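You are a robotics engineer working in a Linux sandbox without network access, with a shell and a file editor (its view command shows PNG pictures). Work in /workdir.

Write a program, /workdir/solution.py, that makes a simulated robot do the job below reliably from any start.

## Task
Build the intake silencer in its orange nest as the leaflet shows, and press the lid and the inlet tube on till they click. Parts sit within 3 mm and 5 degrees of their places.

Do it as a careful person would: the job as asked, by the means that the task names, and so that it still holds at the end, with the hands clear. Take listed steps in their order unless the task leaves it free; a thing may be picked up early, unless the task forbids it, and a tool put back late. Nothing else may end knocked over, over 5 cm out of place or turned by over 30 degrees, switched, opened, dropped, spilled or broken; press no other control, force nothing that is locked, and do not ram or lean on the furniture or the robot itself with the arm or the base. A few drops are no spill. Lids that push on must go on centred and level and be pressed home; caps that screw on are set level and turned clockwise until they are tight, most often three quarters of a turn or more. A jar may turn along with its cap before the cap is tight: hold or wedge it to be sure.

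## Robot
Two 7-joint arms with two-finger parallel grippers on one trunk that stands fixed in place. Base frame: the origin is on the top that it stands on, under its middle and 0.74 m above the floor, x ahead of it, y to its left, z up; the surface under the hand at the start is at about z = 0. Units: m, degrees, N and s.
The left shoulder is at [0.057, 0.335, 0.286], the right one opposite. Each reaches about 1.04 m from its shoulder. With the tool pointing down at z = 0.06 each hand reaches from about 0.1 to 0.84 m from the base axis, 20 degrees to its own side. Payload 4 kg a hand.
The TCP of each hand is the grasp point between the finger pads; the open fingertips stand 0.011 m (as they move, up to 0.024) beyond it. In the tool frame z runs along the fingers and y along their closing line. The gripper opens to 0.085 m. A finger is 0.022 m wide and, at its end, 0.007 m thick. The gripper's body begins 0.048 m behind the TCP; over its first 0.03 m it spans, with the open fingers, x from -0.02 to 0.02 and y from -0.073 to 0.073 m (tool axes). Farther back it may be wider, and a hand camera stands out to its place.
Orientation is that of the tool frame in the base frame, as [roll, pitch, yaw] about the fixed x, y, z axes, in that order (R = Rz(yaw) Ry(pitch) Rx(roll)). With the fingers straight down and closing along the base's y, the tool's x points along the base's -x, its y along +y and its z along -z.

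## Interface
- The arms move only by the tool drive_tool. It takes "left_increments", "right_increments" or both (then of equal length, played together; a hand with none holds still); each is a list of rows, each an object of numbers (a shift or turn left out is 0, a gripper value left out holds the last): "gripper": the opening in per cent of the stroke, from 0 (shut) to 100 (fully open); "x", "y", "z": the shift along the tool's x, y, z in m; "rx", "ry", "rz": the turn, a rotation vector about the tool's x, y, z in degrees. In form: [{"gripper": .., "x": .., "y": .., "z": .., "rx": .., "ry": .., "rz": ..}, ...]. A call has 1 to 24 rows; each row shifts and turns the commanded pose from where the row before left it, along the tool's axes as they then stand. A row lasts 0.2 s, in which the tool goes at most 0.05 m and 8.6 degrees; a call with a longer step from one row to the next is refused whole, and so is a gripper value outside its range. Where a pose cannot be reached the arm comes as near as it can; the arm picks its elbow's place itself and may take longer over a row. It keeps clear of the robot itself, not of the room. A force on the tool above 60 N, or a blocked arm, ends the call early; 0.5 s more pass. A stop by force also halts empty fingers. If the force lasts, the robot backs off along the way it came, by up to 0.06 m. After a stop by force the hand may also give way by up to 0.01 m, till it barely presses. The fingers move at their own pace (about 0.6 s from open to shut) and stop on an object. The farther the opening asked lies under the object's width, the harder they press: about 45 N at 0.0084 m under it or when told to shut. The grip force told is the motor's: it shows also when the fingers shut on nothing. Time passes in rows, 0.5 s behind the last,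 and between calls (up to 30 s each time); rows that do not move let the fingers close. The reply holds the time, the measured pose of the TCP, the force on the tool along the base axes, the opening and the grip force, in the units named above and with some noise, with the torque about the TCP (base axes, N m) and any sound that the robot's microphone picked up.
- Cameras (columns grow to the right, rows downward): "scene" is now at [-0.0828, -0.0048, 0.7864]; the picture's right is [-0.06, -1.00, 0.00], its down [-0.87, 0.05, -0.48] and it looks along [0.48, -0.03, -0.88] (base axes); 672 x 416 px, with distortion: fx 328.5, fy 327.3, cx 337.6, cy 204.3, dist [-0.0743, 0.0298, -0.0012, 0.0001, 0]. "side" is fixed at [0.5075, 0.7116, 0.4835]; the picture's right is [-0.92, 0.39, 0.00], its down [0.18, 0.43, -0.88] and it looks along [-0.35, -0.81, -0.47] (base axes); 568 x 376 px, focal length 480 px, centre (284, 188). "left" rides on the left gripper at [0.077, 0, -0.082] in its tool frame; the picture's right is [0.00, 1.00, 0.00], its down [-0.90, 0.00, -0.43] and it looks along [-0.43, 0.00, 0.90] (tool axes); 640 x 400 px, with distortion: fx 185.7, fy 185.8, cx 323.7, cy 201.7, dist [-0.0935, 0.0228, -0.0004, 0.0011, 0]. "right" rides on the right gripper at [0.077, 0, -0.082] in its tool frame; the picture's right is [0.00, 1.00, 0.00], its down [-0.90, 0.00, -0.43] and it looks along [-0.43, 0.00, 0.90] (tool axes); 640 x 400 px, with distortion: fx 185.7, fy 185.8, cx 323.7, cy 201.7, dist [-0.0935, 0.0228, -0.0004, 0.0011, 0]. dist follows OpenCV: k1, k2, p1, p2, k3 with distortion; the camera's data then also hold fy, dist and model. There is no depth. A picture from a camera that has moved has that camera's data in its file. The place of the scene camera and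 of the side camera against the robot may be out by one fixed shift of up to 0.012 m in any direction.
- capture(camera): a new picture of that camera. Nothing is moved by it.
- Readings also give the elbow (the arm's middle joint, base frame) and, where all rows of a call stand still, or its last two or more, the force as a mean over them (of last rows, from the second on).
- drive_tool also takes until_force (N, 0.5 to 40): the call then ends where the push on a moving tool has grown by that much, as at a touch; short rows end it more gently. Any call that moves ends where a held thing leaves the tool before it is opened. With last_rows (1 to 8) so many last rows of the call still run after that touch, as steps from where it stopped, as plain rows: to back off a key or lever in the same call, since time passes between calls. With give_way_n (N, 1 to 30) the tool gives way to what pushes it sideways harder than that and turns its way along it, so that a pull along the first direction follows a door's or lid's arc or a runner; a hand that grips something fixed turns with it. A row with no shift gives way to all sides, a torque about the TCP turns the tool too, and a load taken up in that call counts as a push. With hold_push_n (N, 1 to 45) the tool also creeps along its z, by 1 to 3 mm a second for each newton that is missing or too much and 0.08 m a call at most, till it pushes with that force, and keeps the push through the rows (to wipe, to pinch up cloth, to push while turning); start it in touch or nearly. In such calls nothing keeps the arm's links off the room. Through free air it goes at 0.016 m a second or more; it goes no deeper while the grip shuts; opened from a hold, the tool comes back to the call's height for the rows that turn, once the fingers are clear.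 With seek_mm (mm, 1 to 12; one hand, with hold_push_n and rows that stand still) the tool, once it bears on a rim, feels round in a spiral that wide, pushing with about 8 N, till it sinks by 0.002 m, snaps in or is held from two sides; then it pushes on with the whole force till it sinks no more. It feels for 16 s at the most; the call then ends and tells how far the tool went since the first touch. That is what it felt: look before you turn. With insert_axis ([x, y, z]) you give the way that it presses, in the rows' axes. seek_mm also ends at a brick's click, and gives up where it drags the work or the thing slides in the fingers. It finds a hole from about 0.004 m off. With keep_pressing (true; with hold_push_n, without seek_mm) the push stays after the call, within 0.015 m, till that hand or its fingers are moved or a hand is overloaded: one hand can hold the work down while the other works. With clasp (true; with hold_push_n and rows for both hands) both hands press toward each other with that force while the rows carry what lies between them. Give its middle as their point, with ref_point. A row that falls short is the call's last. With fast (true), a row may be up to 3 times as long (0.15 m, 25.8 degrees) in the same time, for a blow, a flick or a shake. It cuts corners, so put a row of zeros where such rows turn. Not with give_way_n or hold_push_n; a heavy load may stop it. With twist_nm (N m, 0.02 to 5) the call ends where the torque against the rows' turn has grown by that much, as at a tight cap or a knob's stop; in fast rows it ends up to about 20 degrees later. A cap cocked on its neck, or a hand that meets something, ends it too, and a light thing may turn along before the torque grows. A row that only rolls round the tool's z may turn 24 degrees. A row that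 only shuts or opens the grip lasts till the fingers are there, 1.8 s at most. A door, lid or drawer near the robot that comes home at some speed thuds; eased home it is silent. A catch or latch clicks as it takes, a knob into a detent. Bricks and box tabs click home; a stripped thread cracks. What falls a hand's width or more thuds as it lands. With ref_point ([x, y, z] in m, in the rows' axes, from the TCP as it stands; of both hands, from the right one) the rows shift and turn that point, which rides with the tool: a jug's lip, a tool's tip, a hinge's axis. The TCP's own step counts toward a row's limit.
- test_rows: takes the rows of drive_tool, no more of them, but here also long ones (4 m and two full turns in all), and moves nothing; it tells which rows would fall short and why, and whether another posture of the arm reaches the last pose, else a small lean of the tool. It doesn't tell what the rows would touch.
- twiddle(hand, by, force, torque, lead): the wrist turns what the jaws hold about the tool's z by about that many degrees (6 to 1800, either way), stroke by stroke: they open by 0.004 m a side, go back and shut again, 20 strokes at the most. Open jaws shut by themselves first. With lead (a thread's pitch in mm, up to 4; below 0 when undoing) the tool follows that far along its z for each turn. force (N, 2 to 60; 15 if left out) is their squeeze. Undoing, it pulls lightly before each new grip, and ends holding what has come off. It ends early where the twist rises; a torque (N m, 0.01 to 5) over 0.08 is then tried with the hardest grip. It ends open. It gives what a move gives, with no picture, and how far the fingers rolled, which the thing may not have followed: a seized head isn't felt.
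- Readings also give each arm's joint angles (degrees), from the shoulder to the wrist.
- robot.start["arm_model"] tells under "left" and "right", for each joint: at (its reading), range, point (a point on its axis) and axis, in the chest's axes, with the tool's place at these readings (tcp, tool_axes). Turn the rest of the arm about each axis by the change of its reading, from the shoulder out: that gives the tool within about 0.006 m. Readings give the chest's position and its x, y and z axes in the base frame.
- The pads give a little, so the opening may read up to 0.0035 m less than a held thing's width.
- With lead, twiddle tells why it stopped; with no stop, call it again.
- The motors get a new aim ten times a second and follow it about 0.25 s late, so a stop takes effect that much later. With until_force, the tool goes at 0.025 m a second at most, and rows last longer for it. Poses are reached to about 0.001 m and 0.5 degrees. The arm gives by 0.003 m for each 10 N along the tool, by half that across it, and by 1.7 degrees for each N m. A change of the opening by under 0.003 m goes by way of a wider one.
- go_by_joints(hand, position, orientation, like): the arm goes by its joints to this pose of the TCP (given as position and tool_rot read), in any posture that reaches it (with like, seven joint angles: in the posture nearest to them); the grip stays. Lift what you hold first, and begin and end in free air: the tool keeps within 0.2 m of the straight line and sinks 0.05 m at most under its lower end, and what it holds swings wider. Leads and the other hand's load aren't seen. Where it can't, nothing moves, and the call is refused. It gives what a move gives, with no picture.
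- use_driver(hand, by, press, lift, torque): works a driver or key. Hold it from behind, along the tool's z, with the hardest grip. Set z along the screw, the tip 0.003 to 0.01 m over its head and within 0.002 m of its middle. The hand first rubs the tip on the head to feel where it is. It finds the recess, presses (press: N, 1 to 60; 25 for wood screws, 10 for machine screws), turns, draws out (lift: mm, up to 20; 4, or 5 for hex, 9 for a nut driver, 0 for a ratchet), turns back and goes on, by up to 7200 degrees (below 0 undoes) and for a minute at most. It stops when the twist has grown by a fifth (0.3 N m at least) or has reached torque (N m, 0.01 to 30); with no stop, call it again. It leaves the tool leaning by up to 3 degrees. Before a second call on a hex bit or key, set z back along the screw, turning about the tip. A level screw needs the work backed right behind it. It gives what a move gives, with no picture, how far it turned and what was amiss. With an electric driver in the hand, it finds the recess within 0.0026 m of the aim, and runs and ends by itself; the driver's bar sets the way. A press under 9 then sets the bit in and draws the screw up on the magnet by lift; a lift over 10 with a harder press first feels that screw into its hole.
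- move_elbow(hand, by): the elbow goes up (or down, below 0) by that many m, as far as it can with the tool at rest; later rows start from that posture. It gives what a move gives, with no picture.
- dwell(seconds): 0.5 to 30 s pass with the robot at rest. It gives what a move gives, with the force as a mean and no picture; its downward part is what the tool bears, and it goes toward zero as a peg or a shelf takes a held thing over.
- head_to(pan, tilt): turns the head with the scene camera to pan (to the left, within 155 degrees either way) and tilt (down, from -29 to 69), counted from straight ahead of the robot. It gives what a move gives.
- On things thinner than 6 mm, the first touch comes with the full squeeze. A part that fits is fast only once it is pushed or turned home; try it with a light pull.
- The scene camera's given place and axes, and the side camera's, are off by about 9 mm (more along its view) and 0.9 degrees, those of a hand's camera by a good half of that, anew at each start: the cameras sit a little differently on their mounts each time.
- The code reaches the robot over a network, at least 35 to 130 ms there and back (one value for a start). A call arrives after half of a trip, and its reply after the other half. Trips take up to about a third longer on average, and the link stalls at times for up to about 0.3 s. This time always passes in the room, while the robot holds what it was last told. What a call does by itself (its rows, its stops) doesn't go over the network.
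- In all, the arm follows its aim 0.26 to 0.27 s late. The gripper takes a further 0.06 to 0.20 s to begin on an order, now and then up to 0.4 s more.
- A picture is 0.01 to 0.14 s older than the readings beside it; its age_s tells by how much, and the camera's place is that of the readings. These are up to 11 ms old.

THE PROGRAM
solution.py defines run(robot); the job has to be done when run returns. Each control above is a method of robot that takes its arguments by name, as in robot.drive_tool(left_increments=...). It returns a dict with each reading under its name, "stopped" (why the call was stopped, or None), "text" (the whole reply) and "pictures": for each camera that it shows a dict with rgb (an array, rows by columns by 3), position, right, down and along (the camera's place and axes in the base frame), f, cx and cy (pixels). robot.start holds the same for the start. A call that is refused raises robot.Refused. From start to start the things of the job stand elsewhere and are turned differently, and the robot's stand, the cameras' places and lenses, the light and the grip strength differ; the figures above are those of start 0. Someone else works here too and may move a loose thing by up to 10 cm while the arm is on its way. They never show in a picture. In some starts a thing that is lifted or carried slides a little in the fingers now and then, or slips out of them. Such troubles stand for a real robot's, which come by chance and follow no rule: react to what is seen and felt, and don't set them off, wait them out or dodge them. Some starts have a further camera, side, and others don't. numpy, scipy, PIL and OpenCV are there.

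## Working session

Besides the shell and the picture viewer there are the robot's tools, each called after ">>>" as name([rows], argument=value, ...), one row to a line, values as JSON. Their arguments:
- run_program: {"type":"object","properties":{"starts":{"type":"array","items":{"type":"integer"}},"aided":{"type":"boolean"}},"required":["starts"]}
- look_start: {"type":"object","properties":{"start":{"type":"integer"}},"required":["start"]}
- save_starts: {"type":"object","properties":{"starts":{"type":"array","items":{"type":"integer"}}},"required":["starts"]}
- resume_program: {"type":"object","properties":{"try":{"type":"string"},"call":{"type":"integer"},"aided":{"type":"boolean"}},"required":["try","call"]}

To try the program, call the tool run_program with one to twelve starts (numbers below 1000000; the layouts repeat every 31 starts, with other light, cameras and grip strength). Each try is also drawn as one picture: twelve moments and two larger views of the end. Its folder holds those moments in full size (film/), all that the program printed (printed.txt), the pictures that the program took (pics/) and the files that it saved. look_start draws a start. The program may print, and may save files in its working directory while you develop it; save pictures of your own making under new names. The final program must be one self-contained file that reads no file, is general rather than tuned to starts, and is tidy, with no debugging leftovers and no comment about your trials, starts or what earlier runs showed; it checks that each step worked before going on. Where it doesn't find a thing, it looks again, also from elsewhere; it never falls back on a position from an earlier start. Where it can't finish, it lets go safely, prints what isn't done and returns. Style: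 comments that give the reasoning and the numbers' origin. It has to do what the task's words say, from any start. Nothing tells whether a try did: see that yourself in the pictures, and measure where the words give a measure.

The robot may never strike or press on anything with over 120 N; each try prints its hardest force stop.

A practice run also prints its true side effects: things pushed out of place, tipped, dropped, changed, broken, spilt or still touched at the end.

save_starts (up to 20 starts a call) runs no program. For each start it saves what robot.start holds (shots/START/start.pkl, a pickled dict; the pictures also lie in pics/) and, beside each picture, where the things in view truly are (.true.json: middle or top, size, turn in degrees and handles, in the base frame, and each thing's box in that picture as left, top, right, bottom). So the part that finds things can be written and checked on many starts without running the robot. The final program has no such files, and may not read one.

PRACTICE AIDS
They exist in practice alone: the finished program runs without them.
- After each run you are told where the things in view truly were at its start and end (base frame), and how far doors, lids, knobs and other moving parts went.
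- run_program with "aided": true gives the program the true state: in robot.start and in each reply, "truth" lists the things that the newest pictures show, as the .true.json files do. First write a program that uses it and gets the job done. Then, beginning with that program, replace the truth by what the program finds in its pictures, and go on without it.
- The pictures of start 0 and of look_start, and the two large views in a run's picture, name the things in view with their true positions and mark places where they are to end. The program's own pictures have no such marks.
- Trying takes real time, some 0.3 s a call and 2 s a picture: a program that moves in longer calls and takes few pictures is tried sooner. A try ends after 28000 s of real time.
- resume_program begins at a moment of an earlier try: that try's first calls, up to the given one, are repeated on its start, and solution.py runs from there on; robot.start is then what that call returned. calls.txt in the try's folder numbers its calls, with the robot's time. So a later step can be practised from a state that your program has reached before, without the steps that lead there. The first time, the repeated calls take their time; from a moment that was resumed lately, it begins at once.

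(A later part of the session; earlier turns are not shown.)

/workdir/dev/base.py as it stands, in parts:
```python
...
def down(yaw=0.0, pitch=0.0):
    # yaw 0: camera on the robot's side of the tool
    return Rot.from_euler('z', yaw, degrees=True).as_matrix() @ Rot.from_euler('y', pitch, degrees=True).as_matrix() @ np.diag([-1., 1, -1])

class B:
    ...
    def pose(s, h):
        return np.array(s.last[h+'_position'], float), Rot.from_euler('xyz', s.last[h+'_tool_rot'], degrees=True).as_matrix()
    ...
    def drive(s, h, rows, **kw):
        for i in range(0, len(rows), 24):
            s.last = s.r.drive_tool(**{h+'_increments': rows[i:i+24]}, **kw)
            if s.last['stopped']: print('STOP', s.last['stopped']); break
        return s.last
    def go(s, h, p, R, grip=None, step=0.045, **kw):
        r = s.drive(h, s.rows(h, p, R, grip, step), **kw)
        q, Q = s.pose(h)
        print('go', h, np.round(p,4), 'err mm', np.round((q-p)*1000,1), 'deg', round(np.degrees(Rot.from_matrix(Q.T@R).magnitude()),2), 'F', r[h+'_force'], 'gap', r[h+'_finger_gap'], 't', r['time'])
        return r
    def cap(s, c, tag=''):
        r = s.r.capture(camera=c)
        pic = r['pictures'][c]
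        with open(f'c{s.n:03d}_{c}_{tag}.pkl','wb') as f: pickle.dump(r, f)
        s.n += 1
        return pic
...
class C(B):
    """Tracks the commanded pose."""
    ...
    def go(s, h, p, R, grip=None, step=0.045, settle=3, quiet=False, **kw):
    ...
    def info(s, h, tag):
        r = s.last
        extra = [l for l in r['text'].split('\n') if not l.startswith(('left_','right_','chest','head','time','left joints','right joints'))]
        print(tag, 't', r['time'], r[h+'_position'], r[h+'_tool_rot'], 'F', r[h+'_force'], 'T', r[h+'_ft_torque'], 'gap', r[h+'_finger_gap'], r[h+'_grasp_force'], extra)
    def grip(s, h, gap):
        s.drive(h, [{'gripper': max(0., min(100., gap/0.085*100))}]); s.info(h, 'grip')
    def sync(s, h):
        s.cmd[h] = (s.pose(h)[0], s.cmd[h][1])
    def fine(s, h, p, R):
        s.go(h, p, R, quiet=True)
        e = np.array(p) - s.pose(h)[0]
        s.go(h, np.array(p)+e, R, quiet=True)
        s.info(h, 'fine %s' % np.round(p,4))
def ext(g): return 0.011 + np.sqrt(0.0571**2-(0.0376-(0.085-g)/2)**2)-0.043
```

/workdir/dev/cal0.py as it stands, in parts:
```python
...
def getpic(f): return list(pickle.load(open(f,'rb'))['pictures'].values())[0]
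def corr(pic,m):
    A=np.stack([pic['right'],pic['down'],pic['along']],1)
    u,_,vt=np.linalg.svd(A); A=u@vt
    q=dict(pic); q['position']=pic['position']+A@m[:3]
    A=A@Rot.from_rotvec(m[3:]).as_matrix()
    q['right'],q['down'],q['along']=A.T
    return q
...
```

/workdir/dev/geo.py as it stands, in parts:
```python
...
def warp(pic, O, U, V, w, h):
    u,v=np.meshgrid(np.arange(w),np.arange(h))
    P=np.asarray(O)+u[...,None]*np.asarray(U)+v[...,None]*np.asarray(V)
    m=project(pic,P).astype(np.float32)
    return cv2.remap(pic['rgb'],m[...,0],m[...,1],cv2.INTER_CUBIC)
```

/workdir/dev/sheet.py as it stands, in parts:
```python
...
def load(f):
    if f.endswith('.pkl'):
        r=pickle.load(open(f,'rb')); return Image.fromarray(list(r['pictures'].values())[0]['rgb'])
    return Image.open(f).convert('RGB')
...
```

>>> run_program(starts=[0], aided=true)

```text
start 0: the program ran to its end; ended at 140 s after 126 calls; force stops 0; side effects: none; picture: runs/006_start0/film.png
truly, at the start (base frame, m): silencer bowl middle [0.364, -0.022, 0.013], turned -117.0 degrees; slotted core middle [0.294, 0.129, 0.018], turned -9.0 degrees; pleated element middle [0.306, 0.197, 0.016], turned 39.0 degrees; silencer lid middle [0.238, -0.16, 0.019], turned 31.0 degrees; inlet tube middle [0.137, -0.178, 0.023], turned 178.0 degrees; leaflet middle [0.547, 0.138, 0.133], turned -86.0 degrees; white peg board middle [0.32, -0.14, 0.009], turned -90.0 degrees
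truly, at the end (base frame, m): silencer bowl middle [0.269, 0.05, 0.023], turned -118.0 degrees; slotted core middle [0.27, 0.049, 0.032], turned -9.0 degrees; pleated element middle [0.269, 0.049, 0.03], turned 39.0 degrees; silencer lid middle [0.246, -0.162, 0.019], turned 33.0 degrees; inlet tube middle [0.222, 0.143, 0.008], turned 57.0 degrees; leaflet middle [0.547, 0.138, 0.133], turned -86.0 degrees; white peg board middle [0.32, -0.14, 0.009], turned -90.0 degrees
the commanded pose now lies on the row's line, as far along as the tool got
touch t 121.9 [0.2704, 0.0512, 0.0946] [179.9, -0.1, -120.0] F [-0.2, 0.5, 0.8] T [0.01, -0.01, 0.03] gap 0.0133 21.0 ["stopped in row 7 (left hand): the force on the tool changed by as much as was asked; the commanded pose now lies on the row's line, as far along as the tool got"]
foot 0.049584212712617926
push 8 t 123.8 [0.2708, 0.0504, 0.0944] [-180.0, 0.0, -120.0] F [-0.8, 0.6, 7.4] T [0.04, 0.04, 0.01] gap 0.0133 21.1 []
foot 0.04938421271261792
push 15 t 125.6 [0.2709, 0.0499, 0.0942] [-179.8, -0.1, -120.0] F [0.0, 1.7, 16.9] T [0.1, 0.04, 0.05] gap 0.0133 20.9 []
foot 0.04918421271261793
push 25 t 127.4 [0.2714, 0.0484, 0.089] [-179.7, -0.2, -120.1] F [-1.2, 1.0, 21.2] T [0.09, 0.11, -0.01] gap 0.0133 20.7 []
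foot 0.04398421271261792
push 35 t 129.2 [0.2716, 0.0475, 0.0861] [-179.4, -0.2, -120.2] F [-1.7, 2.1, 34.6] T [0.12, 0.05, 0.0] gap 0.0133 20.9 []
foot 0.04108421271261792
push 45 t 131.0 [0.2723, 0.0464, 0.0859] [-179.2, -0.2, -120.2] F [-1.5, 3.7, 44.6] T [0.12, 0.11, 0.03] gap 0.0133 21.3 []
foot 0.040884212712617926
back t 131.8 [0.2732, 0.0454, 0.0859] [-179.0, -0.6, -120.3] F [-1.1, 0.7, 43.3] T [0.08, 0.05, -0.02] gap 0.0133 20.6 []
grip t 134.2 [0.2736, 0.0446, 0.0865] [-179.0, -0.6, -120.3] F [-1.4, 0.3, -0.1] T [-0.03, 0.01, 0.03] gap 0.024 0.1 []
go left [0.27 0.05 0.14] err [ -3.1   6.8 -20. ] [-0.   0.4 -0.3] F [0.1, 0.2, 0.1] gap 0.024 t 135.8 J [32.2, 23.8, -26.4, 120.5, 15.9, 39.3, 51.2]
grip t 137.2 [0.2668, 0.0568, 0.1199] [179.7, -0.2, -120.3] F [-0.8, 0.1, -0.3] T [0.0, 0.02, -0.01] gap 0.085 0.0 []
[{'name': 'silencer bowl', 'centre': [0.269, 0.05, 0.023], 'size': [0.056, 0.056, 0.025], 'yaw': -118.0, 'tilt': 0, 'foot_top_z': [0.01, 0.035]}, {'name': 'slotted core', 'centre': [0.27, 0.049, 0.032], 'size': [0.016, 0.016, 0.036], 'yaw': -9.0, 'tilt': 0, 'foot_top_z': [0.014, 0.05]}, {'name': 'pleated element', 'centre': [0.269, 0.049, 0.03], 'size': [0.042, 0.042, 0.031], 'yaw': 39.0, 'tilt': 0, 'foot_top_z': [0.014, 0.045]}, {'name': 'silencer lid', 'centre': [0.246, -0.162, 0.019], 'size': [0.056, 0.056, 0.037], 'yaw': 33.0, 'tilt': 0, 'foot_top_z': [0.0, 0.037]}, {'name': 'inlet tube', 'centre': [0.222, 0.143, 0.008], 'size': [0.016, 0.016, 0.046], 'yaw': 57.0, 'tilt': 92, 'foot_top_z': [-0.004, 0.02]}]
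go left [0.35 0.2  0.25] err [-3.  -1.3  0.8] [-0.1  0.   0.1] F [-0.2, -0.6, -0.6] gap 0.085 t 139.5 J [0.9, 6.3, -25.6, 111.7, 2.9, 62.7, 92.1]
```

```bash
cd /workdir; d=$(ls -d runs/* | tail -1); echo $d; grep -v "^go\|^\[{" $d/printed.txt | cut -c1-330
```

```text
runs/006_start0
===== bowl
fine [ 0.364  -0.022   0.0302] t 10.1 [0.3645, -0.0215, 0.0298] [-179.9, -0.1, -120.2] F [0.7, 0.5, -0.1] T [-0.01, 0.02, 0.02] gap 0.0806 0.1 []
grip t 11.8 [0.3645, -0.0215, 0.03] [-179.9, -0.1, -120.2] F [0.1, -0.3, -0.2] T [-0.02, 0.02, -0.03] gap 0.0559 34.9 []
lifted t 13.7 [0.3633, -0.021, 0.1294] [-179.9, -0.1, -120.2] F [0.6, 0.3, 0.0] T [-0.01, -0.02, -0.01] gap 0.0559 35.8 []
fine [0.27   0.05   0.0522] t 18.5 [0.2701, 0.0502, 0.0527] [-179.9, -0.1, -120.2] F [0.1, 0.1, -0.2] T [0.0, 0.03, -0.01] gap 0.0559 35.9 []
STOP stopped in row 6 (left hand): the force on the tool changed by as much as was asked; the commanded pose now lies on the row's line, as far along as the tool got
touch t 20.5 [0.27, 0.051, 0.0401] [-179.9, -0.1, -120.2] F [-0.2, -0.2, 0.8] T [-0.01, 0.02, -0.04] gap 0.0559 35.2 ["stopped in row 6 (left hand): the force on the tool changed by as much as was asked; the commanded pose now lies on the row's line, as far along as the tool got"]
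foot 0.009881229428489978
push 8 t 22.4 [0.2701, 0.0509, 0.04] [180.0, -0.1, -120.2] F [-1.2, 1.9, 7.5] T [0.04, 0.08, -0.01] gap 0.0559 36.1 []
foot 0.009781229428489982
back t 23.2 [0.2701, 0.051, 0.04] [180.0, -0.1, -120.2] F [-0.4, 0.5, 5.3] T [0.06, 0.1, -0.04] gap 0.0559 36.0 []
grip t 24.8 [0.27, 0.051, 0.04] [-179.9, -0.1, -120.2] F [0.1, -0.6, 0.1] T [0.0, -0.04, -0.04] gap 0.064 0.0 []
grip t 28.0 [0.2705, 0.0496, 0.1376] [-179.9, -0.1, -120.2] F [0.5, -0.3, 0.9] T [0.03, 0.01, -0.03] gap 0.0846 0.0 []
===== core
fine [0.294 0.129 0.046] t 32.9 [0.2944, 0.1282, 0.0461] [-180.0, -0.1, -100.1] F [-0.1, -0.3, -1.6] T [-0.02, -0.01, -0.01] gap 0.0399 0.0 []
grip t 34.1 [0.2945, 0.1282, 0.0462] [-180.0, -0.1, -100.1] F [0.1, -0.2, -0.2] T [0.02, -0.01, 0.02] gap 0.0157 32.3 []
lifted t 35.8 [0.2942, 0.1304, 0.1291] [-180.0, 0.0, -100.1] F [-0.5, 0.0, 0.2] T [-0.01, 0.0, 0.05] gap 0.0157 32.3 []
fine [0.27  0.05  0.076] t 40.4 [0.2706, 0.0502, 0.0757] [-180.0, 0.0, -100.1] F [-0.9, -0.1, -0.1] T [0.04, -0.02, -0.01] gap 0.0157 32.3 []
STOP stopped in row 7 (left hand): the force on the tool changed by as much as was asked; the commanded pose now lies on the row's line, as far along as the tool got
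touch t 42.4 [0.2697, 0.0509, 0.0598] [-180.0, -0.1, -100.1] F [0.0, 0.1, 0.2] T [-0.02, 0.01, 0.0] gap 0.0157 32.0 ["stopped in row 7 (left hand): the force on the tool changed by as much as was asked; the commanded pose now lies on the row's line, as far along as the tool got"]
foot 0.01378421271261792
push 8 t 44.4 [0.2697, 0.0508, 0.0598] [-179.9, 0.0, -100.1] F [-2.0, 1.0, 8.5] T [0.04, 0.0, 0.01] gap 0.0157 32.1 []
foot 0.01378421271261792
back t 45.2 [0.2697, 0.0507, 0.0598] [-179.9, 0.0, -100.1] F [-0.5, 0.8, 4.8] T [0.01, 0.0, -0.03] gap 0.0157 32.4 []
grip t 47.0 [0.2697, 0.0507, 0.0597] [-180.0, -0.1, -100.1] F [0.2, -0.7, 0.7] T [0.02, 0.01, 0.0] gap 0.0235 0.0 []
grip t 50.0 [0.2711, 0.0502, 0.1385] [-180.0, 0.0, -100.1] F [-0.2, 0.5, -0.8] T [-0.03, -0.02, -0.01] gap 0.0852 0.1 []
===== el
fine [0.306  0.197  0.0468] t 55.0 [0.3053, 0.197, 0.047] [-180.0, -0.1, -100.1] F [-0.4, 0.4, -0.6] T [0.02, -0.01, 0.04] gap 0.0664 0.1 []
grip t 56.8 [0.3054, 0.1969, 0.0471] [-179.9, -0.1, -100.1] F [0.1, 0.2, -0.2] T [-0.02, -0.03, -0.02] gap 0.0416 35.6 []
lifted t 58.5 [0.3083, 0.1995, 0.1291] [-179.9, -0.1, -100.1] F [0.0, -0.9, 0.0] T [0.01, 0.0, 0.0] gap 0.0416 35.2 []
fine [0.27   0.05   0.1008] t 63.3 [0.2705, 0.0499, 0.1003] [-179.9, -0.1, -100.1] F [0.0, -1.0, 0.5] T [0.03, -0.03, -0.05] gap 0.0416 35.4 []
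STOP stopped in row 15 (left hand): the force on the tool changed by as much as was asked; the commanded pose now lies on the row's line, as far along as the tool got
touch t 67.0 [0.2683, 0.0498, 0.0612] [-179.9, 0.0, -100.1] F [-0.1, 0.7, 1.3] T [0.0, -0.07, 0.01] gap 0.0416 35.9 ["stopped in row 15 (left hand): the force on the tool changed by as much as was asked; the commanded pose now lies on the row's line, as far along as the tool got"]
foot 0.014416790893559364
push 8 t 68.9 [0.2692, 0.0488, 0.0609] [-179.7, -0.1, -100.1] F [-0.6, 1.1, 7.5] T [-0.02, -0.07, 0.01] gap 0.0416 35.8 []
foot 0.01411679089355937
back t 69.9 [0.2694, 0.0489, 0.0609] [-179.9, -0.3, -100.1] F [0.1, 0.1, 5.1] T [-0.02, -0.05, 0.02] gap 0.0416 35.5 []
grip t 71.3 [0.2692, 0.049, 0.0609] [-179.9, -0.2, -100.1] F [-0.1, 0.7, -0.3] T [-0.01, 0.01, -0.01] gap 0.0505 0.1 []
grip t 74.0 [0.2711, 0.0509, 0.1371] [-179.9, -0.2, -100.1] F [-0.1, -0.1, -0.3] T [-0.01, -0.05, -0.02] gap 0.0853 0.0 []
===== lid
fine [ 0.238  -0.16    0.0302] t 79.5 [0.2377, -0.1612, 0.03] [179.8, -0.1, -119.7] F [-0.2, 0.1, 0.3] T [0.0, 0.01, 0.0] gap 0.0804 0.0 []
grip t 81.3 [0.2376, -0.1614, 0.0302] [179.8, -0.1, -119.7] F [-0.2, 0.0, -0.6] T [-0.06, -0.02, 0.01] gap 0.0556 35.6 []
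STOP stopped in row 6 (left hand): the held thing left the tool; the commanded pose is now the measured one
lifted t 83.3 [0.2371, -0.158, 0.1277] [179.8, -0.1, -119.7] F [0.4, 0.5, -0.3] T [0.02, 0.0, 0.03] gap 0.0474 0.1 ['stopped in row 6 (left hand): the held thing left the tool; the commanded pose is now the measured one']
fine [0.27   0.05   0.0822] t 88.4 [0.2707, 0.0503, 0.0827] [179.9, -0.1, -119.8] F [0.1, 0.0, -0.5] T [0.03, 0.02, 0.0] gap 0.0474 0.0 []
STOP stopped in row 11 (left hand): the force on the tool changed by as much as was asked; the commanded pose now lies on the row's line, as far along as the tool got
touch t 91.3 [0.2727, 0.0503, 0.0564] [179.9, -0.1, -119.8] F [-0.8, -0.1, 1.3] T [0.03, 0.0, 0.03] gap 0.0474 0.5 ["stopped in row 11 (left hand): the force on the tool changed by as much as was asked; the commanded pose now lies on the row's line, as far along as the tool got"]
foot 0.02618122942848998
push 8 t 93.2 [0.2727, 0.05, 0.056] [179.6, -0.1, -119.9] F [0.9, 2.6, 7.5] T [0.15, 0.22, -0.05] gap 0.0476 1.8 []
foot 0.025781229428489982
push 15 t 94.9 [0.2717, 0.0508, 0.0549] [179.4, -0.1, -120.0] F [-2.7, 3.0, 14.7] T [0.21, 0.32, -0.06] gap 0.0479 4.7 []
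foot 0.02468122942848998
push 25 t 96.8 [0.2715, 0.0506, 0.0542] [179.2, -0.1, -120.0] F [-1.0, 6.3, 25.6] T [0.35, 0.49, -0.08] gap 0.05 10.1 []
foot 0.02398122942848998
push 35 t 98.5 [0.2713, 0.0507, 0.0537] [179.0, -0.1, -120.1] F [-3.1, 6.9, 33.1] T [0.38, 0.64, -0.08] gap 0.0513 13.8 []
foot 0.02348122942848998
push 45 t 100.3 [0.2707, 0.0511, 0.0525] [178.8, -0.2, -120.4] F [-4.2, 8.6, 45.1] T [0.49, 0.91, -0.11] gap 0.0532 23.1 []
foot 0.02228122942848998
back t 101.2 [0.2707, 0.0511, 0.0528] [178.5, -0.1, -120.3] F [-5.9, 8.0, 43.6] T [0.52, 0.93, -0.12] gap 0.0524 20.5 []
grip t 103.5 [0.2708, 0.0504, 0.0549] [178.1, -0.2, -120.3] F [0.3, 0.5, 0.1] T [-0.01, 0.0, 0.01] gap 0.0645 0.1 []
grip t 106.0 [0.2687, 0.0494, 0.1188] [-179.8, 0.1, -120.3] F [-0.7, -0.4, 0.2] T [0.01, -0.04, 0.0] gap 0.0851 0.0 []
===== tube
fine [ 0.137 -0.178  0.045] t 111.5 [0.1385, -0.1783, 0.0449] [-180.0, -0.1, -120.0] F [0.8, -0.5, -0.4] T [0.01, -0.02, 0.0] gap 0.0401 0.2 []
grip t 112.7 [0.1385, -0.1783, 0.0449] [-180.0, -0.1, -120.0] F [0.1, 0.3, -0.3] T [-0.01, 0.04, 0.09] gap 0.0133 20.6 []
lifted t 114.4 [0.1402, -0.1772, 0.1339] [-180.0, -0.1, -120.0] F [0.5, -0.3, 0.5] T [0.01, 0.0, -0.01] gap 0.0133 21.8 []
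fine [0.27  0.05  0.113] t 119.6 [0.2704, 0.0501, 0.1139] [-180.0, -0.1, -120.0] F [-0.1, -0.3, 0.2] T [-0.01, 0.01, 0.04] gap 0.0133 20.7 []
STOP stopped in row 7 (left hand): the force on the tool changed by as much as was asked; the commanded pose now lies on the row's line, as far along as the tool got
touch t 121.9 [0.2704, 0.0512, 0.0946] [179.9, -0.1, -120.0] F [-0.2, 0.5, 0.8] T [0.01, -0.01, 0.03] gap 0.0133 21.0 ["stopped in row 7 (left hand): the force on the tool changed by as much as was asked; the commanded pose now lies on the row's line, as far along as the tool got"]
foot 0.049584212712617926
push 8 t 123.8 [0.2708, 0.0504, 0.0944] [-180.0, 0.0, -120.0] F [-0.8, 0.6, 7.4] T [0.04, 0.04, 0.01] gap 0.0133 21.1 []
foot 0.04938421271261792
push 15 t 125.6 [0.2709, 0.0499, 0.0942] [-179.8, -0.1, -120.0] F [0.0, 1.7, 16.9] T [0.1, 0.04, 0.05] gap 0.0133 20.9 []
foot 0.04918421271261793
push 25 t 127.4 [0.2714, 0.0484, 0.089] [-179.7, -0.2, -120.1] F [-1.2, 1.0, 21.2] T [0.09, 0.11, -0.01] gap 0.0133 20.7 []
foot 0.04398421271261792
push 35 t 129.2 [0.2716, 0.0475, 0.0861] [-179.4, -0.2, -120.2] F [-1.7, 2.1, 34.6] T [0.12, 0.05, 0.0] gap 0.0133 20.9 []
foot 0.04108421271261792
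push 45 t 131.0 [0.2723, 0.0464, 0.0859] [-179.2, -0.2, -120.2] F [-1.5, 3.7, 44.6] T [0.12, 0.11, 0.03] gap 0.0133 21.3 []
foot 0.040884212712617926
back t 131.8 [0.2732, 0.0454, 0.0859] [-179.0, -0.6, -120.3] F [-1.1, 0.7, 43.3] T [0.08, 0.05, -0.02] gap 0.0133 20.6 []
grip t 134.2 [0.2736, 0.0446, 0.0865] [-179.0, -0.6, -120.3] F [-1.4, 0.3, -0.1] T [-0.03, 0.01, 0.03] gap 0.024 0.1 []
grip t 137.2 [0.2668, 0.0568, 0.1199] [179.7, -0.2, -120.3] F [-0.8, 0.1, -0.3] T [0.0, 0.02, -0.01] gap 0.085 0.0 []
```

```bash
cd /workdir/runs/006_start0; python3 ../../dev/sheet.py c*left_bowl_{pre,up,over,done}.pkl c*left_core_{pre,up,over,done}.pkl c*left_el_{pre,up,over,done}.pkl c*left_lid_{pre,held}.pkl c*left_tube_{pre,up}.pkl --crop 230,130,420,330 -s 2.2 -g 0.7 -c 4
```

```text
(no output)
```

View /tmp/a.png

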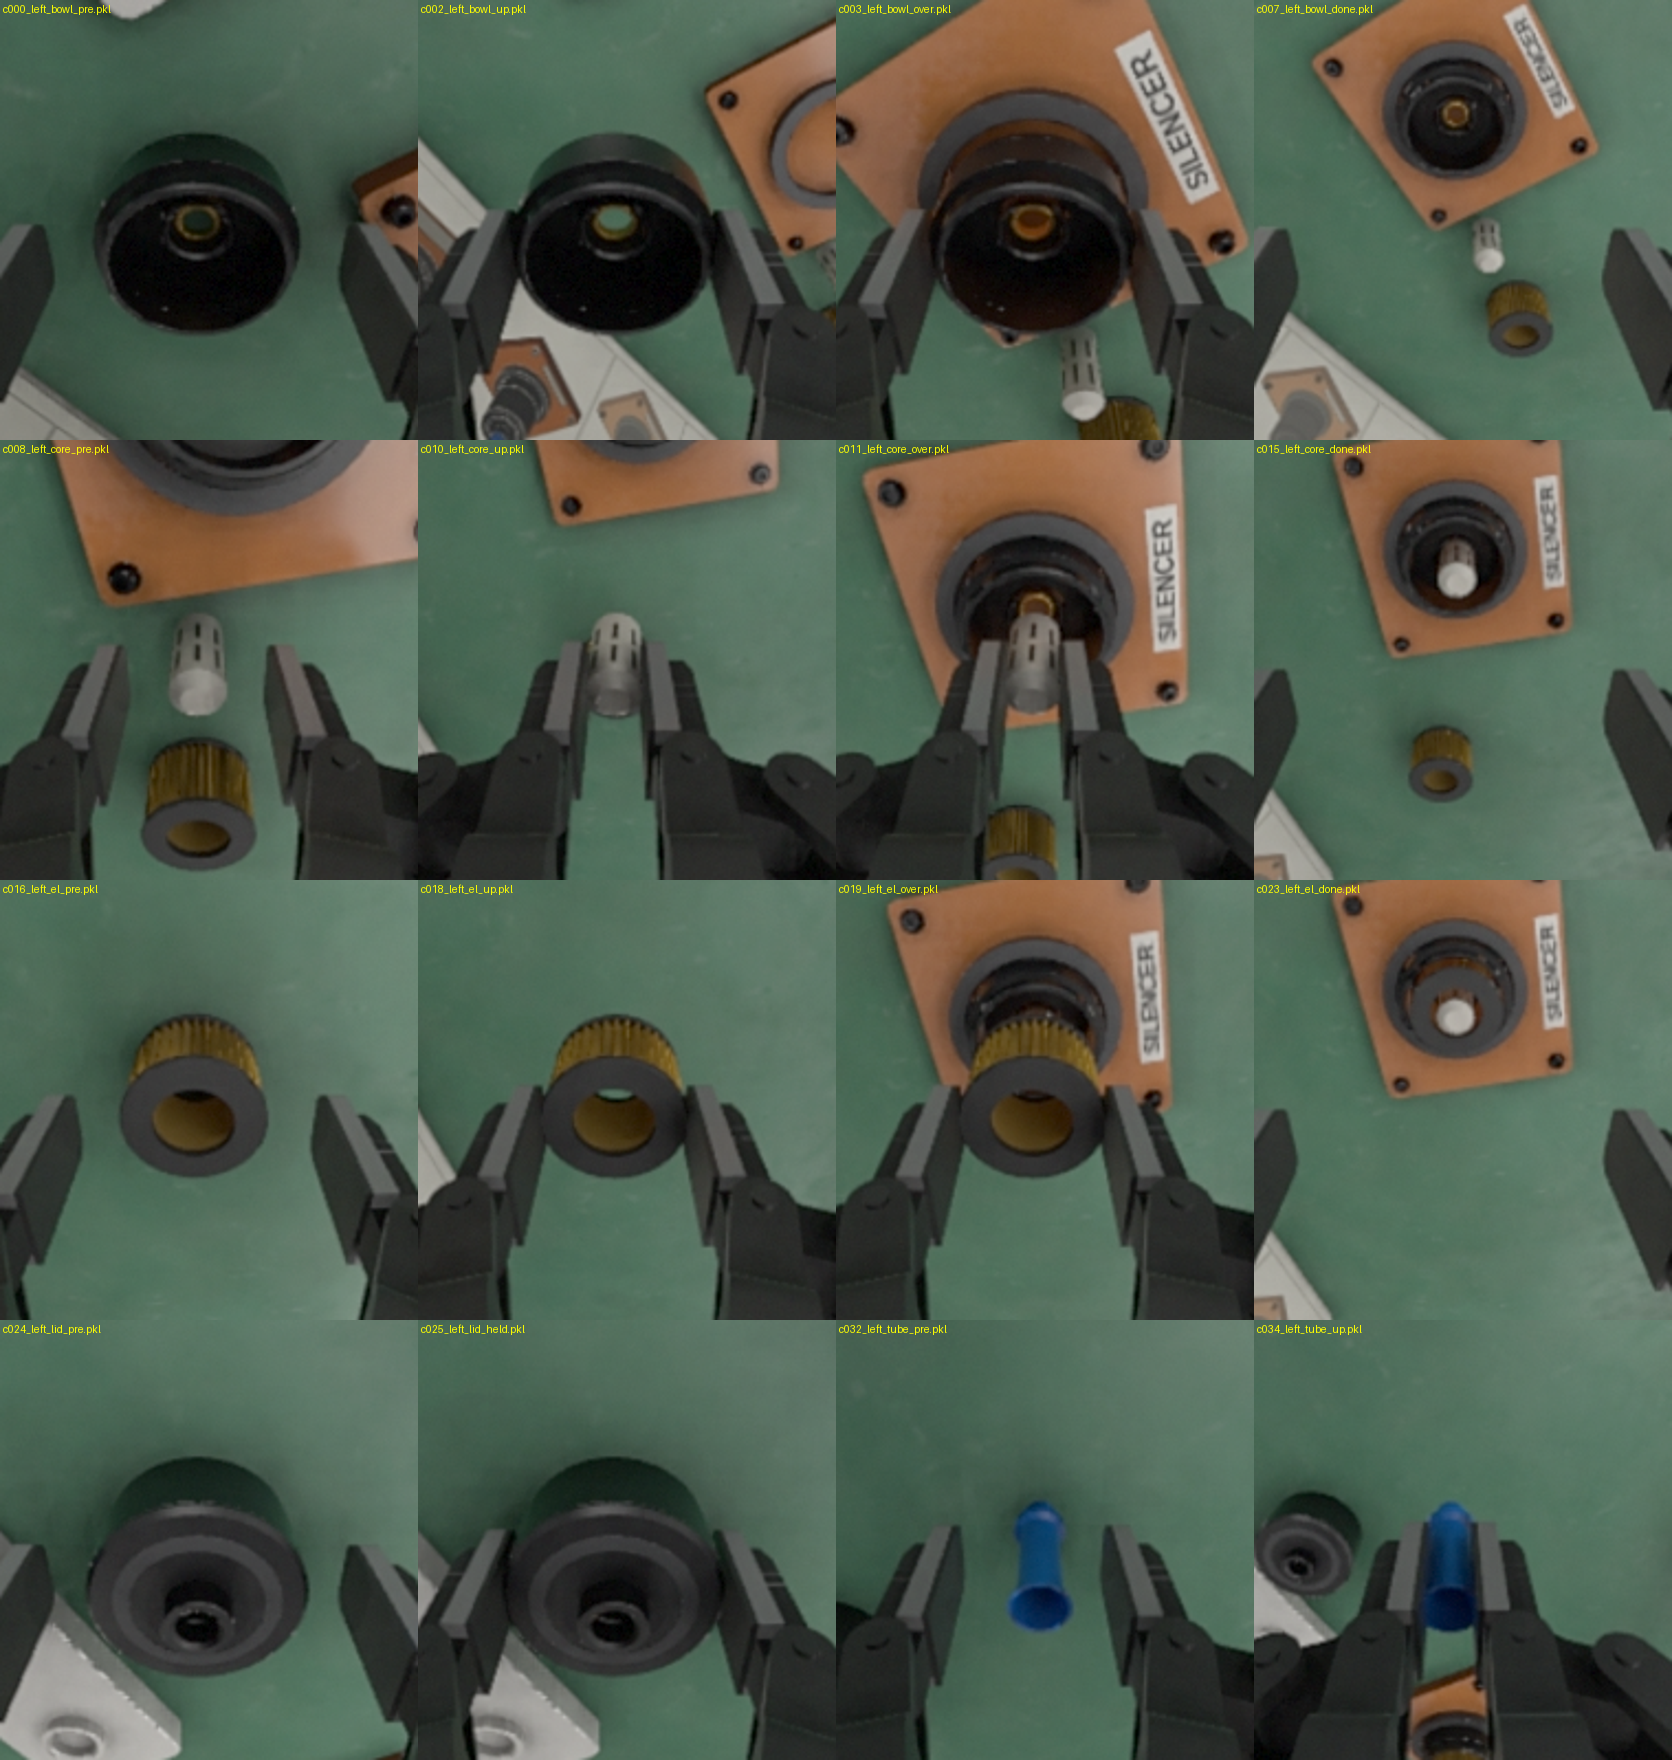

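```bash
cd /workdir; sed -n 74,86p runs/006_start0/calls.txt; cat dev/base.py > solution.py; cat >> solution.py <<'EOF'
def run(robot):
    b = C(robot)
    T = dict(lid=(0.246,-0.162), tube=(0.137,-0.178), nest=(0.2695,0.0495))
    W = dict(bowl=.056, core=.016, el=.042, lid=.056, tube=.0135)
    TIP = dict(bowl=.010, core=.021, el=.024, lid=.010, tube=.016)
    SEAT = dict(bowl=.010, core=.013, el=.013, lid=.027, tube=.056)
    ABOVE = dict(bowl=.022, core=.030, el=.054, lid=.052, tube=.072)
    h='left'
    for k in ('lid','tube'):
        print('=====',k)
        R = down(60)
        x,y = T[k]; z = TIP[k]+ext(W[k])
        b.go(h,[x,y,0.13],R,grip=min(100,(W[k]+0.024)/0.085*100))
        b.fine(h,[x,y,z],R); b.cap(h,k+'_pre')
        b.grip(h, 0); b.cap(h,k+'_held')
        b.go(h,[x,y,0.13],R); b.info(h,'lifted'); b.cap(h,k+'_up')
        x,y = T['nest']
        b.go(h,[x,y,0.13],R,quiet=True)
        b.fine(h,[x,y,z+ABOVE[k]],R); b.cap(h,k+'_over')
        n = int((ABOVE[k]-SEAT[k]+0.006)/0.003)+1
        b.drive(h,[{'z':0.003}]*n, until_force=4); b.info(h,'touch'); print('foot', b.pose(h)[0][2]-z)
        b.cap(h,k+'_touch'); b.cap('side',k+'_touch')
        for f in (5,10,15,20,25,30,35,45):
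            b.drive(h,[{'z':0.0}]*6, hold_push_n=f); b.info(h,'push %d'%f); print('foot', b.pose(h)[0][2]-z)
        b.cap(h,k+'_pushed')
        b.drive(h,[{'z':0.0}]*6, hold_push_n=2); b.info(h,'back')
        b.grip(h, W[k]+0.012)
        b.sync(h)
        b.go(h,[x,y,0.15],R); b.grip(h,0.085); b.cap(h,k+'_done'); print(b.r.capture(camera='scene')['truth'][:5])
    b.go(h,[0.35,0.2,0.25],R)
EOF
```

```text
74 79.5 s drive_tool
75 79.6 s capture
76 81.3 s drive_tool
77 81.3 s capture
78 83.3 s drive_tool
79 83.3 s capture
80 85.5 s drive_tool
81 87.1 s drive_tool
82 88.4 s drive_tool
83 88.5 s capture
84 91.3 s drive_tool
85 91.3 s capture
86 91.4 s capture
```

>>> resume_program(try="runs/006_start0", call=79, aided=true)

```text
start 0: the program ran to its end; ended at 157 s after 61 calls; force stops 0; side effects: none; picture: runs/007_start0/film.png
truly, at the start (base frame, m): silencer bowl middle [0.364, -0.022, 0.013], turned -117.0 degrees; slotted core middle [0.294, 0.129, 0.018], turned -9.0 degrees; pleated element middle [0.306, 0.197, 0.016], turned 39.0 degrees; silencer lid middle [0.238, -0.16, 0.019], turned 31.0 degrees; inlet tube middle [0.137, -0.178, 0.023], turned 178.0 degrees; leaflet middle [0.547, 0.138, 0.133], turned -86.0 degrees; white peg board middle [0.32, -0.14, 0.009], turned -90.0 degrees
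truly, at the end (base frame, m): silencer bowl middle [0.271, 0.05, 0.023], turned -120.0 degrees; slotted core middle [0.271, 0.05, 0.032], turned -12.0 degrees; silencer lid middle [0.271, 0.05, 0.047], turned 30.0 degrees; inlet tube middle [0.258, -0.054, 0.008], turned 145.0 degrees; leaflet middle [0.547, 0.138, 0.133], turned -86.0 degrees; white peg board middle [0.32, -0.14, 0.009], turned -90.0 degrees
9.9, 0.0, -119.9] F [-0.3, 0.7, 5.3] T [0.05, 0.0, 0.0] gap 0.0003 35.2 []
foot 0.04812997722096127
push 10 t 138.5 [0.2706, 0.05, 0.0892] [179.9, 0.0, -119.9] F [-0.7, 1.6, 7.7] T [0.04, 0.02, 0.02] gap 0.0003 35.1 []
foot 0.04812997722096127
push 15 t 140.3 [0.2706, 0.05, 0.0891] [179.9, 0.0, -119.9] F [-1.7, 3.3, 15.8] T [0.03, 0.03, -0.01] gap 0.0003 34.6 []
foot 0.048029977220961265
push 20 t 142.0 [0.2706, 0.0499, 0.0891] [180.0, 0.0, -119.9] F [-1.0, 3.6, 18.3] T [0.06, 0.06, -0.02] gap 0.0003 35.4 []
foot 0.048029977220961265
push 25 t 143.8 [0.2707, 0.0498, 0.089] [180.0, 0.1, -119.9] F [-3.4, 4.8, 26.2] T [0.14, 0.08, 0.01] gap 0.0003 34.7 []
foot 0.04792997722096126
push 30 t 145.6 [0.2706, 0.0497, 0.089] [-179.8, 0.1, -119.8] F [-1.6, 6.2, 30.5] T [0.13, 0.05, 0.03] gap 0.0003 35.5 []
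foot 0.04792997722096126
push 35 t 147.4 [0.2706, 0.0496, 0.0889] [-179.9, 0.1, -119.8] F [-3.8, 6.8, 35.8] T [0.14, 0.1, 0.07] gap 0.0003 34.6 []
foot 0.04782997722096127
push 45 t 149.1 [0.2706, 0.0495, 0.0888] [-179.9, 0.1, -119.8] F [-6.2, 7.8, 45.5] T [0.2, 0.16, 0.04] gap 0.0003 35.0 []
foot 0.04772997722096127
back t 151.0 [0.2706, 0.0495, 0.0891] [179.9, 0.0, -119.8] F [1.4, 0.3, 2.9] T [0.0, -0.01, 0.03] gap 0.0003 35.0 []
grip t 152.0 [0.2706, 0.0495, 0.089] [179.9, 0.0, -119.8] F [0.1, -0.3, -0.3] T [0.03, 0.01, 0.02] gap 0.0259 0.1 []
go left [0.2695 0.0495 0.15  ] err [-0.8  1.3 -0.2] [0.  0.1 0.1] F [0.2, 0.4, 0.3] gap 0.0259 t 153.5 J [30.9, 20.9, -28.3, 117.2, 13.6, 45.2, 52.5]
grip t 154.9 [0.2687, 0.0508, 0.1498] [179.9, 0.0, -119.9] F [-0.3, 0.1, -0.6] T [0.01, -0.02, -0.03] gap 0.0853 0.2 []
[{'name': 'silencer bowl', 'centre': [0.271, 0.05, 0.023], 'size': [0.056, 0.056, 0.025], 'yaw': -120.0, 'tilt': 0, 'foot_top_z': [0.01, 0.035]}, {'name': 'slotted core', 'centre': [0.271, 0.05, 0.032], 'size': [0.016, 0.016, 0.036], 'yaw': -12.0, 'tilt': 0, 'foot_top_z': [0.014, 0.05]}, {'name': 'pleated element', 'centre': [0.271, 0.049, 0.03], 'size': [0.042, 0.042, 0.031], 'yaw': 37.0, 'tilt': 0, 'foot_top_z': [0.014, 0.045]}, {'name': 'silencer lid', 'centre': [0.271, 0.05, 0.047], 'size': [0.056, 0.056, 0.037], 'yaw': 30.0, 'tilt': 0, 'foot_top_z': [0.028, 0.065]}, {'name': 'inlet tube', 'centre': [0.258, -0.054, 0.008], 'size': [0.016, 0.016, 0.046], 'yaw': 145.0, 'tilt': 92, 'foot_top_z': [-0.004, 0.019]}]
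go left [0.35 0.2  0.25] err [-0.5 -0.6 -1.3] [-0.1 -0.   0. ] F [0.1, 0.3, -0.6] gap 0.0853 t 157.2 J [1.5, 6.5, -24.6, 111.8, 2.9, 62.1, 92.6]
```

```bash
cd /workdir; d=$(ls -d runs/* | tail -1); echo $d; grep -v "^go\|^\[{\|^STOP" $d/printed.txt | cut -c1-230
```

```text
runs/007_start0
===== lid
fine [ 0.246  -0.162   0.0302] t 86.8 [0.2457, -0.1616, 0.0311] [-180.0, -0.1, -119.9] F [0.2, 0.0, 0.4] T [0.0, 0.02, -0.03] gap 0.0799 0.0 []
grip t 88.4 [0.2463, -0.162, 0.0317] [-179.8, -0.2, -119.9] F [0.4, 0.1, 2.4] T [0.04, -0.03, 0.0] gap 0.0554 44.7 []
lifted t 90.3 [0.2442, -0.1607, 0.1291] [180.0, -0.1, -119.9] F [-0.4, 0.5, -1.0] T [0.01, 0.0, 0.02] gap 0.0554 44.5 []
fine [0.2695 0.0495 0.0822] t 95.5 [0.2697, 0.0489, 0.0824] [180.0, -0.1, -119.9] F [0.1, 0.1, -0.4] T [0.01, 0.0, 0.03] gap 0.0554 44.3 []
touch t 97.6 [0.2701, 0.048, 0.0669] [180.0, 0.0, -119.9] F [0.7, -0.3, 0.1] T [0.03, -0.03, 0.0] gap 0.0554 43.9 ["stopped in row 7 (left hand): the force on the tool changed by as much as was asked; the commanded pose now lies o
foot 0.03668122942848998
push 5 t 99.5 [0.2701, 0.048, 0.0668] [180.0, 0.1, -119.9] F [-0.8, 0.4, 3.3] T [0.09, 0.03, 0.03] gap 0.0554 44.4 []
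foot 0.03658122942848998
push 10 t 101.3 [0.2702, 0.0477, 0.0664] [179.8, 0.2, -119.9] F [-1.5, 0.6, 9.6] T [0.26, 0.08, 0.01] gap 0.0554 44.6 []
foot 0.03618122942848998
push 15 t 103.0 [0.2706, 0.0497, 0.06] [180.0, -0.2, -119.9] F [-0.8, 7.0, 13.5] T [-0.06, 0.08, 0.0] gap 0.0554 44.8 ['heard: snap']
foot 0.02978122942848998
push 20 t 104.8 [0.2707, 0.0501, 0.0596] [-179.9, -0.1, -119.9] F [-2.1, 6.7, 21.1] T [-0.03, 0.08, 0.03] gap 0.0554 44.1 []
foot 0.02938122942848998
push 25 t 106.6 [0.2707, 0.05, 0.0594] [-179.9, 0.0, -119.9] F [-1.4, 7.9, 23.4] T [0.07, 0.09, -0.01] gap 0.0554 44.7 []
foot 0.029181229428489983
push 30 t 108.4 [0.2704, 0.05, 0.0562] [180.0, 0.1, -119.9] F [-3.5, 7.8, 27.3] T [0.14, 0.12, 0.0] gap 0.0554 44.8 []
foot 0.02598122942848998
push 35 t 110.2 [0.2702, 0.049, 0.0517] [-179.9, 0.0, -119.9] F [-3.9, 7.5, 31.7] T [0.12, 0.14, 0.04] gap 0.0554 44.2 []
foot 0.021481229428489984
push 45 t 111.9 [0.2695, 0.0485, 0.0458] [180.0, 0.1, -120.0] F [-4.9, 8.4, 43.5] T [0.25, 0.24, -0.02] gap 0.056 44.5 []
foot 0.015581229428489982
back t 113.8 [0.2694, 0.0486, 0.0459] [179.9, 0.1, -119.9] F [-0.4, 3.1, 3.6] T [0.04, -0.03, -0.03] gap 0.056 45.0 []
grip t 115.7 [0.2694, 0.0487, 0.0459] [-180.0, 0.0, -119.9] F [0.4, 0.2, 0.2] T [-0.01, 0.02, 0.01] gap 0.0679 0.0 []
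grip t 118.7 [0.2704, 0.0498, 0.1496] [-180.0, 0.0, -119.9] F [-0.1, -0.6, -0.1] T [0.0, 0.0, -0.02] gap 0.0849 0.0 []
===== tube
fine [ 0.137  -0.178   0.0411] t 124.1 [0.1377, -0.179, 0.0408] [179.9, 0.0, -119.8] F [0.6, -0.2, -0.3] T [0.0, 0.0, -0.02] gap 0.038 0.1 []
grip t 125.4 [0.1377, -0.179, 0.0408] [179.9, 0.0, -119.8] F [0.2, -0.7, 0.7] T [0.02, 0.01, 0.0] gap 0.0131 44.7 []
lifted t 127.0 [0.1368, -0.177, 0.1299] [179.9, 0.0, -119.9] F [1.0, -1.4, -0.6] T [0.0, 0.0, 0.04] gap 0.0131 44.5 []
fine [0.2695 0.0495 0.1131] t 132.2 [0.2694, 0.0501, 0.1122] [179.9, 0.0, -119.8] F [0.4, -0.6, -0.2] T [0.03, -0.03, 0.02] gap 0.0003 35.8 []
touch t 134.8 [0.2705, 0.0501, 0.0893] [179.9, 0.0, -119.9] F [0.5, 0.8, 1.5] T [0.01, -0.01, 0.02] gap 0.0003 34.8 ["stopped in row 8 (left hand): the force on the tool changed by as much as was asked; the commanded pose now lies
foot 0.04822997722096127
push 5 t 136.7 [0.2705, 0.0501, 0.0892] [179.9, 0.0, -119.9] F [-0.3, 0.7, 5.3] T [0.05, 0.0, 0.0] gap 0.0003 35.2 []
foot 0.04812997722096127
push 10 t 138.5 [0.2706, 0.05, 0.0892] [179.9, 0.0, -119.9] F [-0.7, 1.6, 7.7] T [0.04, 0.02, 0.02] gap 0.0003 35.1 []
foot 0.04812997722096127
push 15 t 140.3 [0.2706, 0.05, 0.0891] [179.9, 0.0, -119.9] F [-1.7, 3.3, 15.8] T [0.03, 0.03, -0.01] gap 0.0003 34.6 []
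foot 0.048029977220961265
push 20 t 142.0 [0.2706, 0.0499, 0.0891] [180.0, 0.0, -119.9] F [-1.0, 3.6, 18.3] T [0.06, 0.06, -0.02] gap 0.0003 35.4 []
foot 0.048029977220961265
push 25 t 143.8 [0.2707, 0.0498, 0.089] [180.0, 0.1, -119.9] F [-3.4, 4.8, 26.2] T [0.14, 0.08, 0.01] gap 0.0003 34.7 []
foot 0.04792997722096126
push 30 t 145.6 [0.2706, 0.0497, 0.089] [-179.8, 0.1, -119.8] F [-1.6, 6.2, 30.5] T [0.13, 0.05, 0.03] gap 0.0003 35.5 []
foot 0.04792997722096126
push 35 t 147.4 [0.2706, 0.0496, 0.0889] [-179.9, 0.1, -119.8] F [-3.8, 6.8, 35.8] T [0.14, 0.1, 0.07] gap 0.0003 34.6 []
foot 0.04782997722096127
push 45 t 149.1 [0.2706, 0.0495, 0.0888] [-179.9, 0.1, -119.8] F [-6.2, 7.8, 45.5] T [0.2, 0.16, 0.04] gap 0.0003 35.0 []
foot 0.04772997722096127
back t 151.0 [0.2706, 0.0495, 0.0891] [179.9, 0.0, -119.8] F [1.4, 0.3, 2.9] T [0.0, -0.01, 0.03] gap 0.0003 35.0 []
grip t 152.0 [0.2706, 0.0495, 0.089] [179.9, 0.0, -119.8] F [0.1, -0.3, -0.3] T [0.03, 0.01, 0.02] gap 0.0259 0.1 []
grip t 154.9 [0.2687, 0.0508, 0.1498] [179.9, 0.0, -119.9] F [-0.3, 0.1, -0.6] T [0.01, -0.02, -0.03] gap 0.0853 0.2 []
```

```bash
cd /workdir; grep STOP runs/007_start0/printed.txt | cut -c1-100; tail -3 runs/007_start0/calls.txt; cat dev/base.py > solution.py; cat >> solution.py <<'EOF'
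def run(robot):
    b = C(robot)
    h='left'
    for yaw in (0,60,120):
        b.go(h,[0.258,-0.054,0.10],down(yaw)); b.cap(h,'lying')
    b.go(h,[0.258,-0.054,0.06],down(120)); b.cap(h,'lying')
    b.go(h,[0.35,0.2,0.25],down(60)); b.cap('scene'); b.cap('side')
EOF
```

```text
STOP stopped in row 7 (left hand): the force on the tool changed by as much as was asked; the comman
STOP stopped in row 9 (left hand): the held thing left the tool; the commanded pose is now the measu
STOP stopped in row 8 (left hand): the force on the tool changed by as much as was asked; the comman
138 155.0 s capture
139 155.1 s capture
140 157.2 s drive_tool
```

>>> resume_program(try="runs/007_start0", call=140, aided=true)

```text
start 0: the program ran to its end; ended at 169 s after 11 calls; force stops 0; side effects: none; picture: runs/008_start0/film.png
truly, at the start (base frame, m): silencer bowl middle [0.364, -0.022, 0.013], turned -117.0 degrees; slotted core middle [0.294, 0.129, 0.018], turned -9.0 degrees; pleated element middle [0.306, 0.197, 0.016], turned 39.0 degrees; silencer lid middle [0.238, -0.16, 0.019], turned 31.0 degrees; inlet tube middle [0.137, -0.178, 0.023], turned 178.0 degrees; leaflet middle [0.547, 0.138, 0.133], turned -86.0 degrees; white peg board middle [0.32, -0.14, 0.009], turned -90.0 degrees
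truly, at the end (base frame, m): silencer bowl middle [0.271, 0.05, 0.023], turned -118.0 degrees; silencer lid middle [0.271, 0.05, 0.047], turned 30.0 degrees; inlet tube middle [0.271, 0.05, 0.078], turned 179.0 degrees; leaflet middle [0.547, 0.138, 0.133], turned -86.0 degrees; white peg board middle [0.32, -0.14, 0.009], turned -90.0 degrees
go left [ 0.258 -0.054  0.1  ] err [ 1.1  0.6 -0.3] [ 0.2 -0.2  0.2] F [0.1, -0.6, 0.3] gap 0.085 t 158.8 J [39.6, 37.0, -34.3, 105.2, 28.1, 46.6, 91.4]
go left [ 0.258 -0.054  0.1  ] err [ 0.2  1.6 -0.3] [ 0.3 -0.1  0.1] F [0.7, 0.0, 0.6] gap 0.085 t 161.7 J [49.7, 33.6, -18.6, 105.7, 15.1, 43.4, 43.3]
go left [ 0.258 -0.054  0.1  ] err [0.1 1.8 0.2] [ 0.  -0.  -0.2] F [0.4, -0.4, 0.8] gap 0.085 t 164.5 J [60.5, 31.8, -2.8, 106.5, 2.3, 41.8, -4.3]
go left [ 0.258 -0.054  0.06 ] err [0.9 2.2 0.7] [ 0.  -0.  -0.2] F [0.5, -0.5, 0.2] gap 0.085 t 166.0 J [60.5, 36.2, -2.6, 108.3, 2.7, 35.6, -4.6]
go left [0.35 0.2  0.25] err [0.4 1.9 1.8] [ 0.1 -0.1 -0.1] F [-0.1, 0.5, 0.0] gap 0.085 t 169.0 J [-15.8, 8.5, -44.3, 110.9, 6.7, 63.2, 88.9]
```

```bash
cd /workdir; d=$(ls -d runs/* | tail -1); cd $d; cat > /tmp/t.py <<'EOF'
import sys; sys.path.insert(0,'/workdir/dev')
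from cal0 import *
cal=pickle.load(open('/workdir/dev/cal5.pkl','rb'))
ims=[]
for f in sorted(glob.glob('c*lying.pkl')):
    p=corr(getpic(f),cal['left'][:6])
    s=0.0002
    ims.append(warp(p,[0.258+200*s,-0.054+200*s,0.008],[0,-s,0],[-s,0,0],400,400))
cv2.imwrite('/tmp/a.png',np.hstack(ims)[...,::-1])
EOF
python3 /tmp/t.py
```

```text
(no output)
```

View /tmp/a.png

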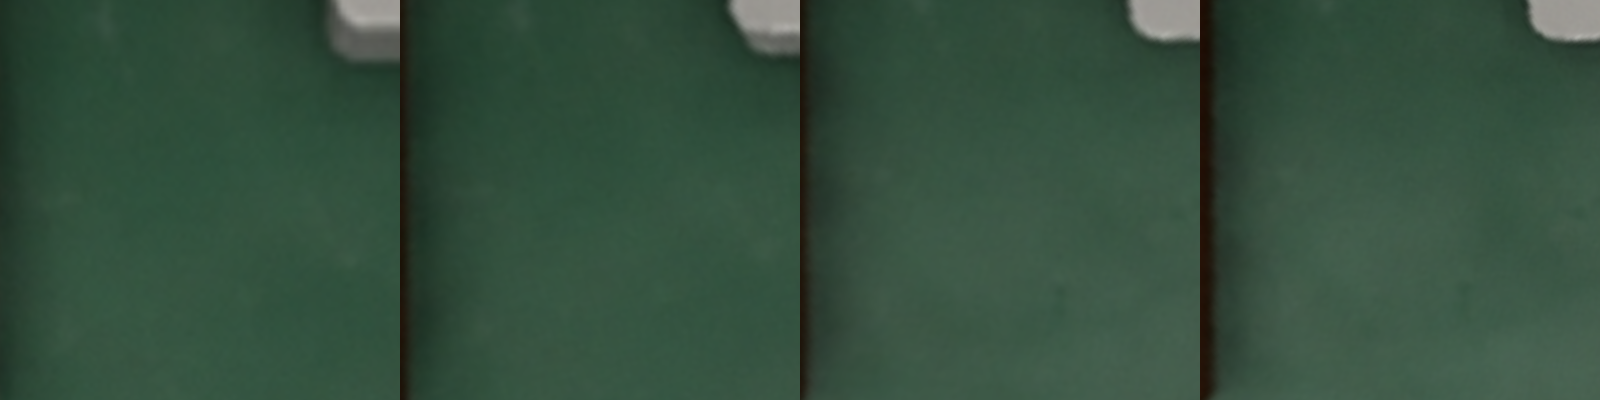

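```bash
cd /workdir/runs/008_start0; python3 - <<'EOF'
import sys; sys.path.insert(0,'/workdir/dev')
from sheet import *
import glob
a=load(glob.glob('c*side*.pkl')[0]).crop((190,170,330,300)).resize((700,650),Image.BICUBIC)
b=load(sorted(glob.glob('c*lying.pkl'))[2]).resize((1040,650),Image.BICUBIC)
W=Image.new('RGB',(1740,650)); W.paste(a,(0,0)); W.paste(b,(700,0)); W.save('/tmp/a.png')
EOF
```

```text
(no output)
```

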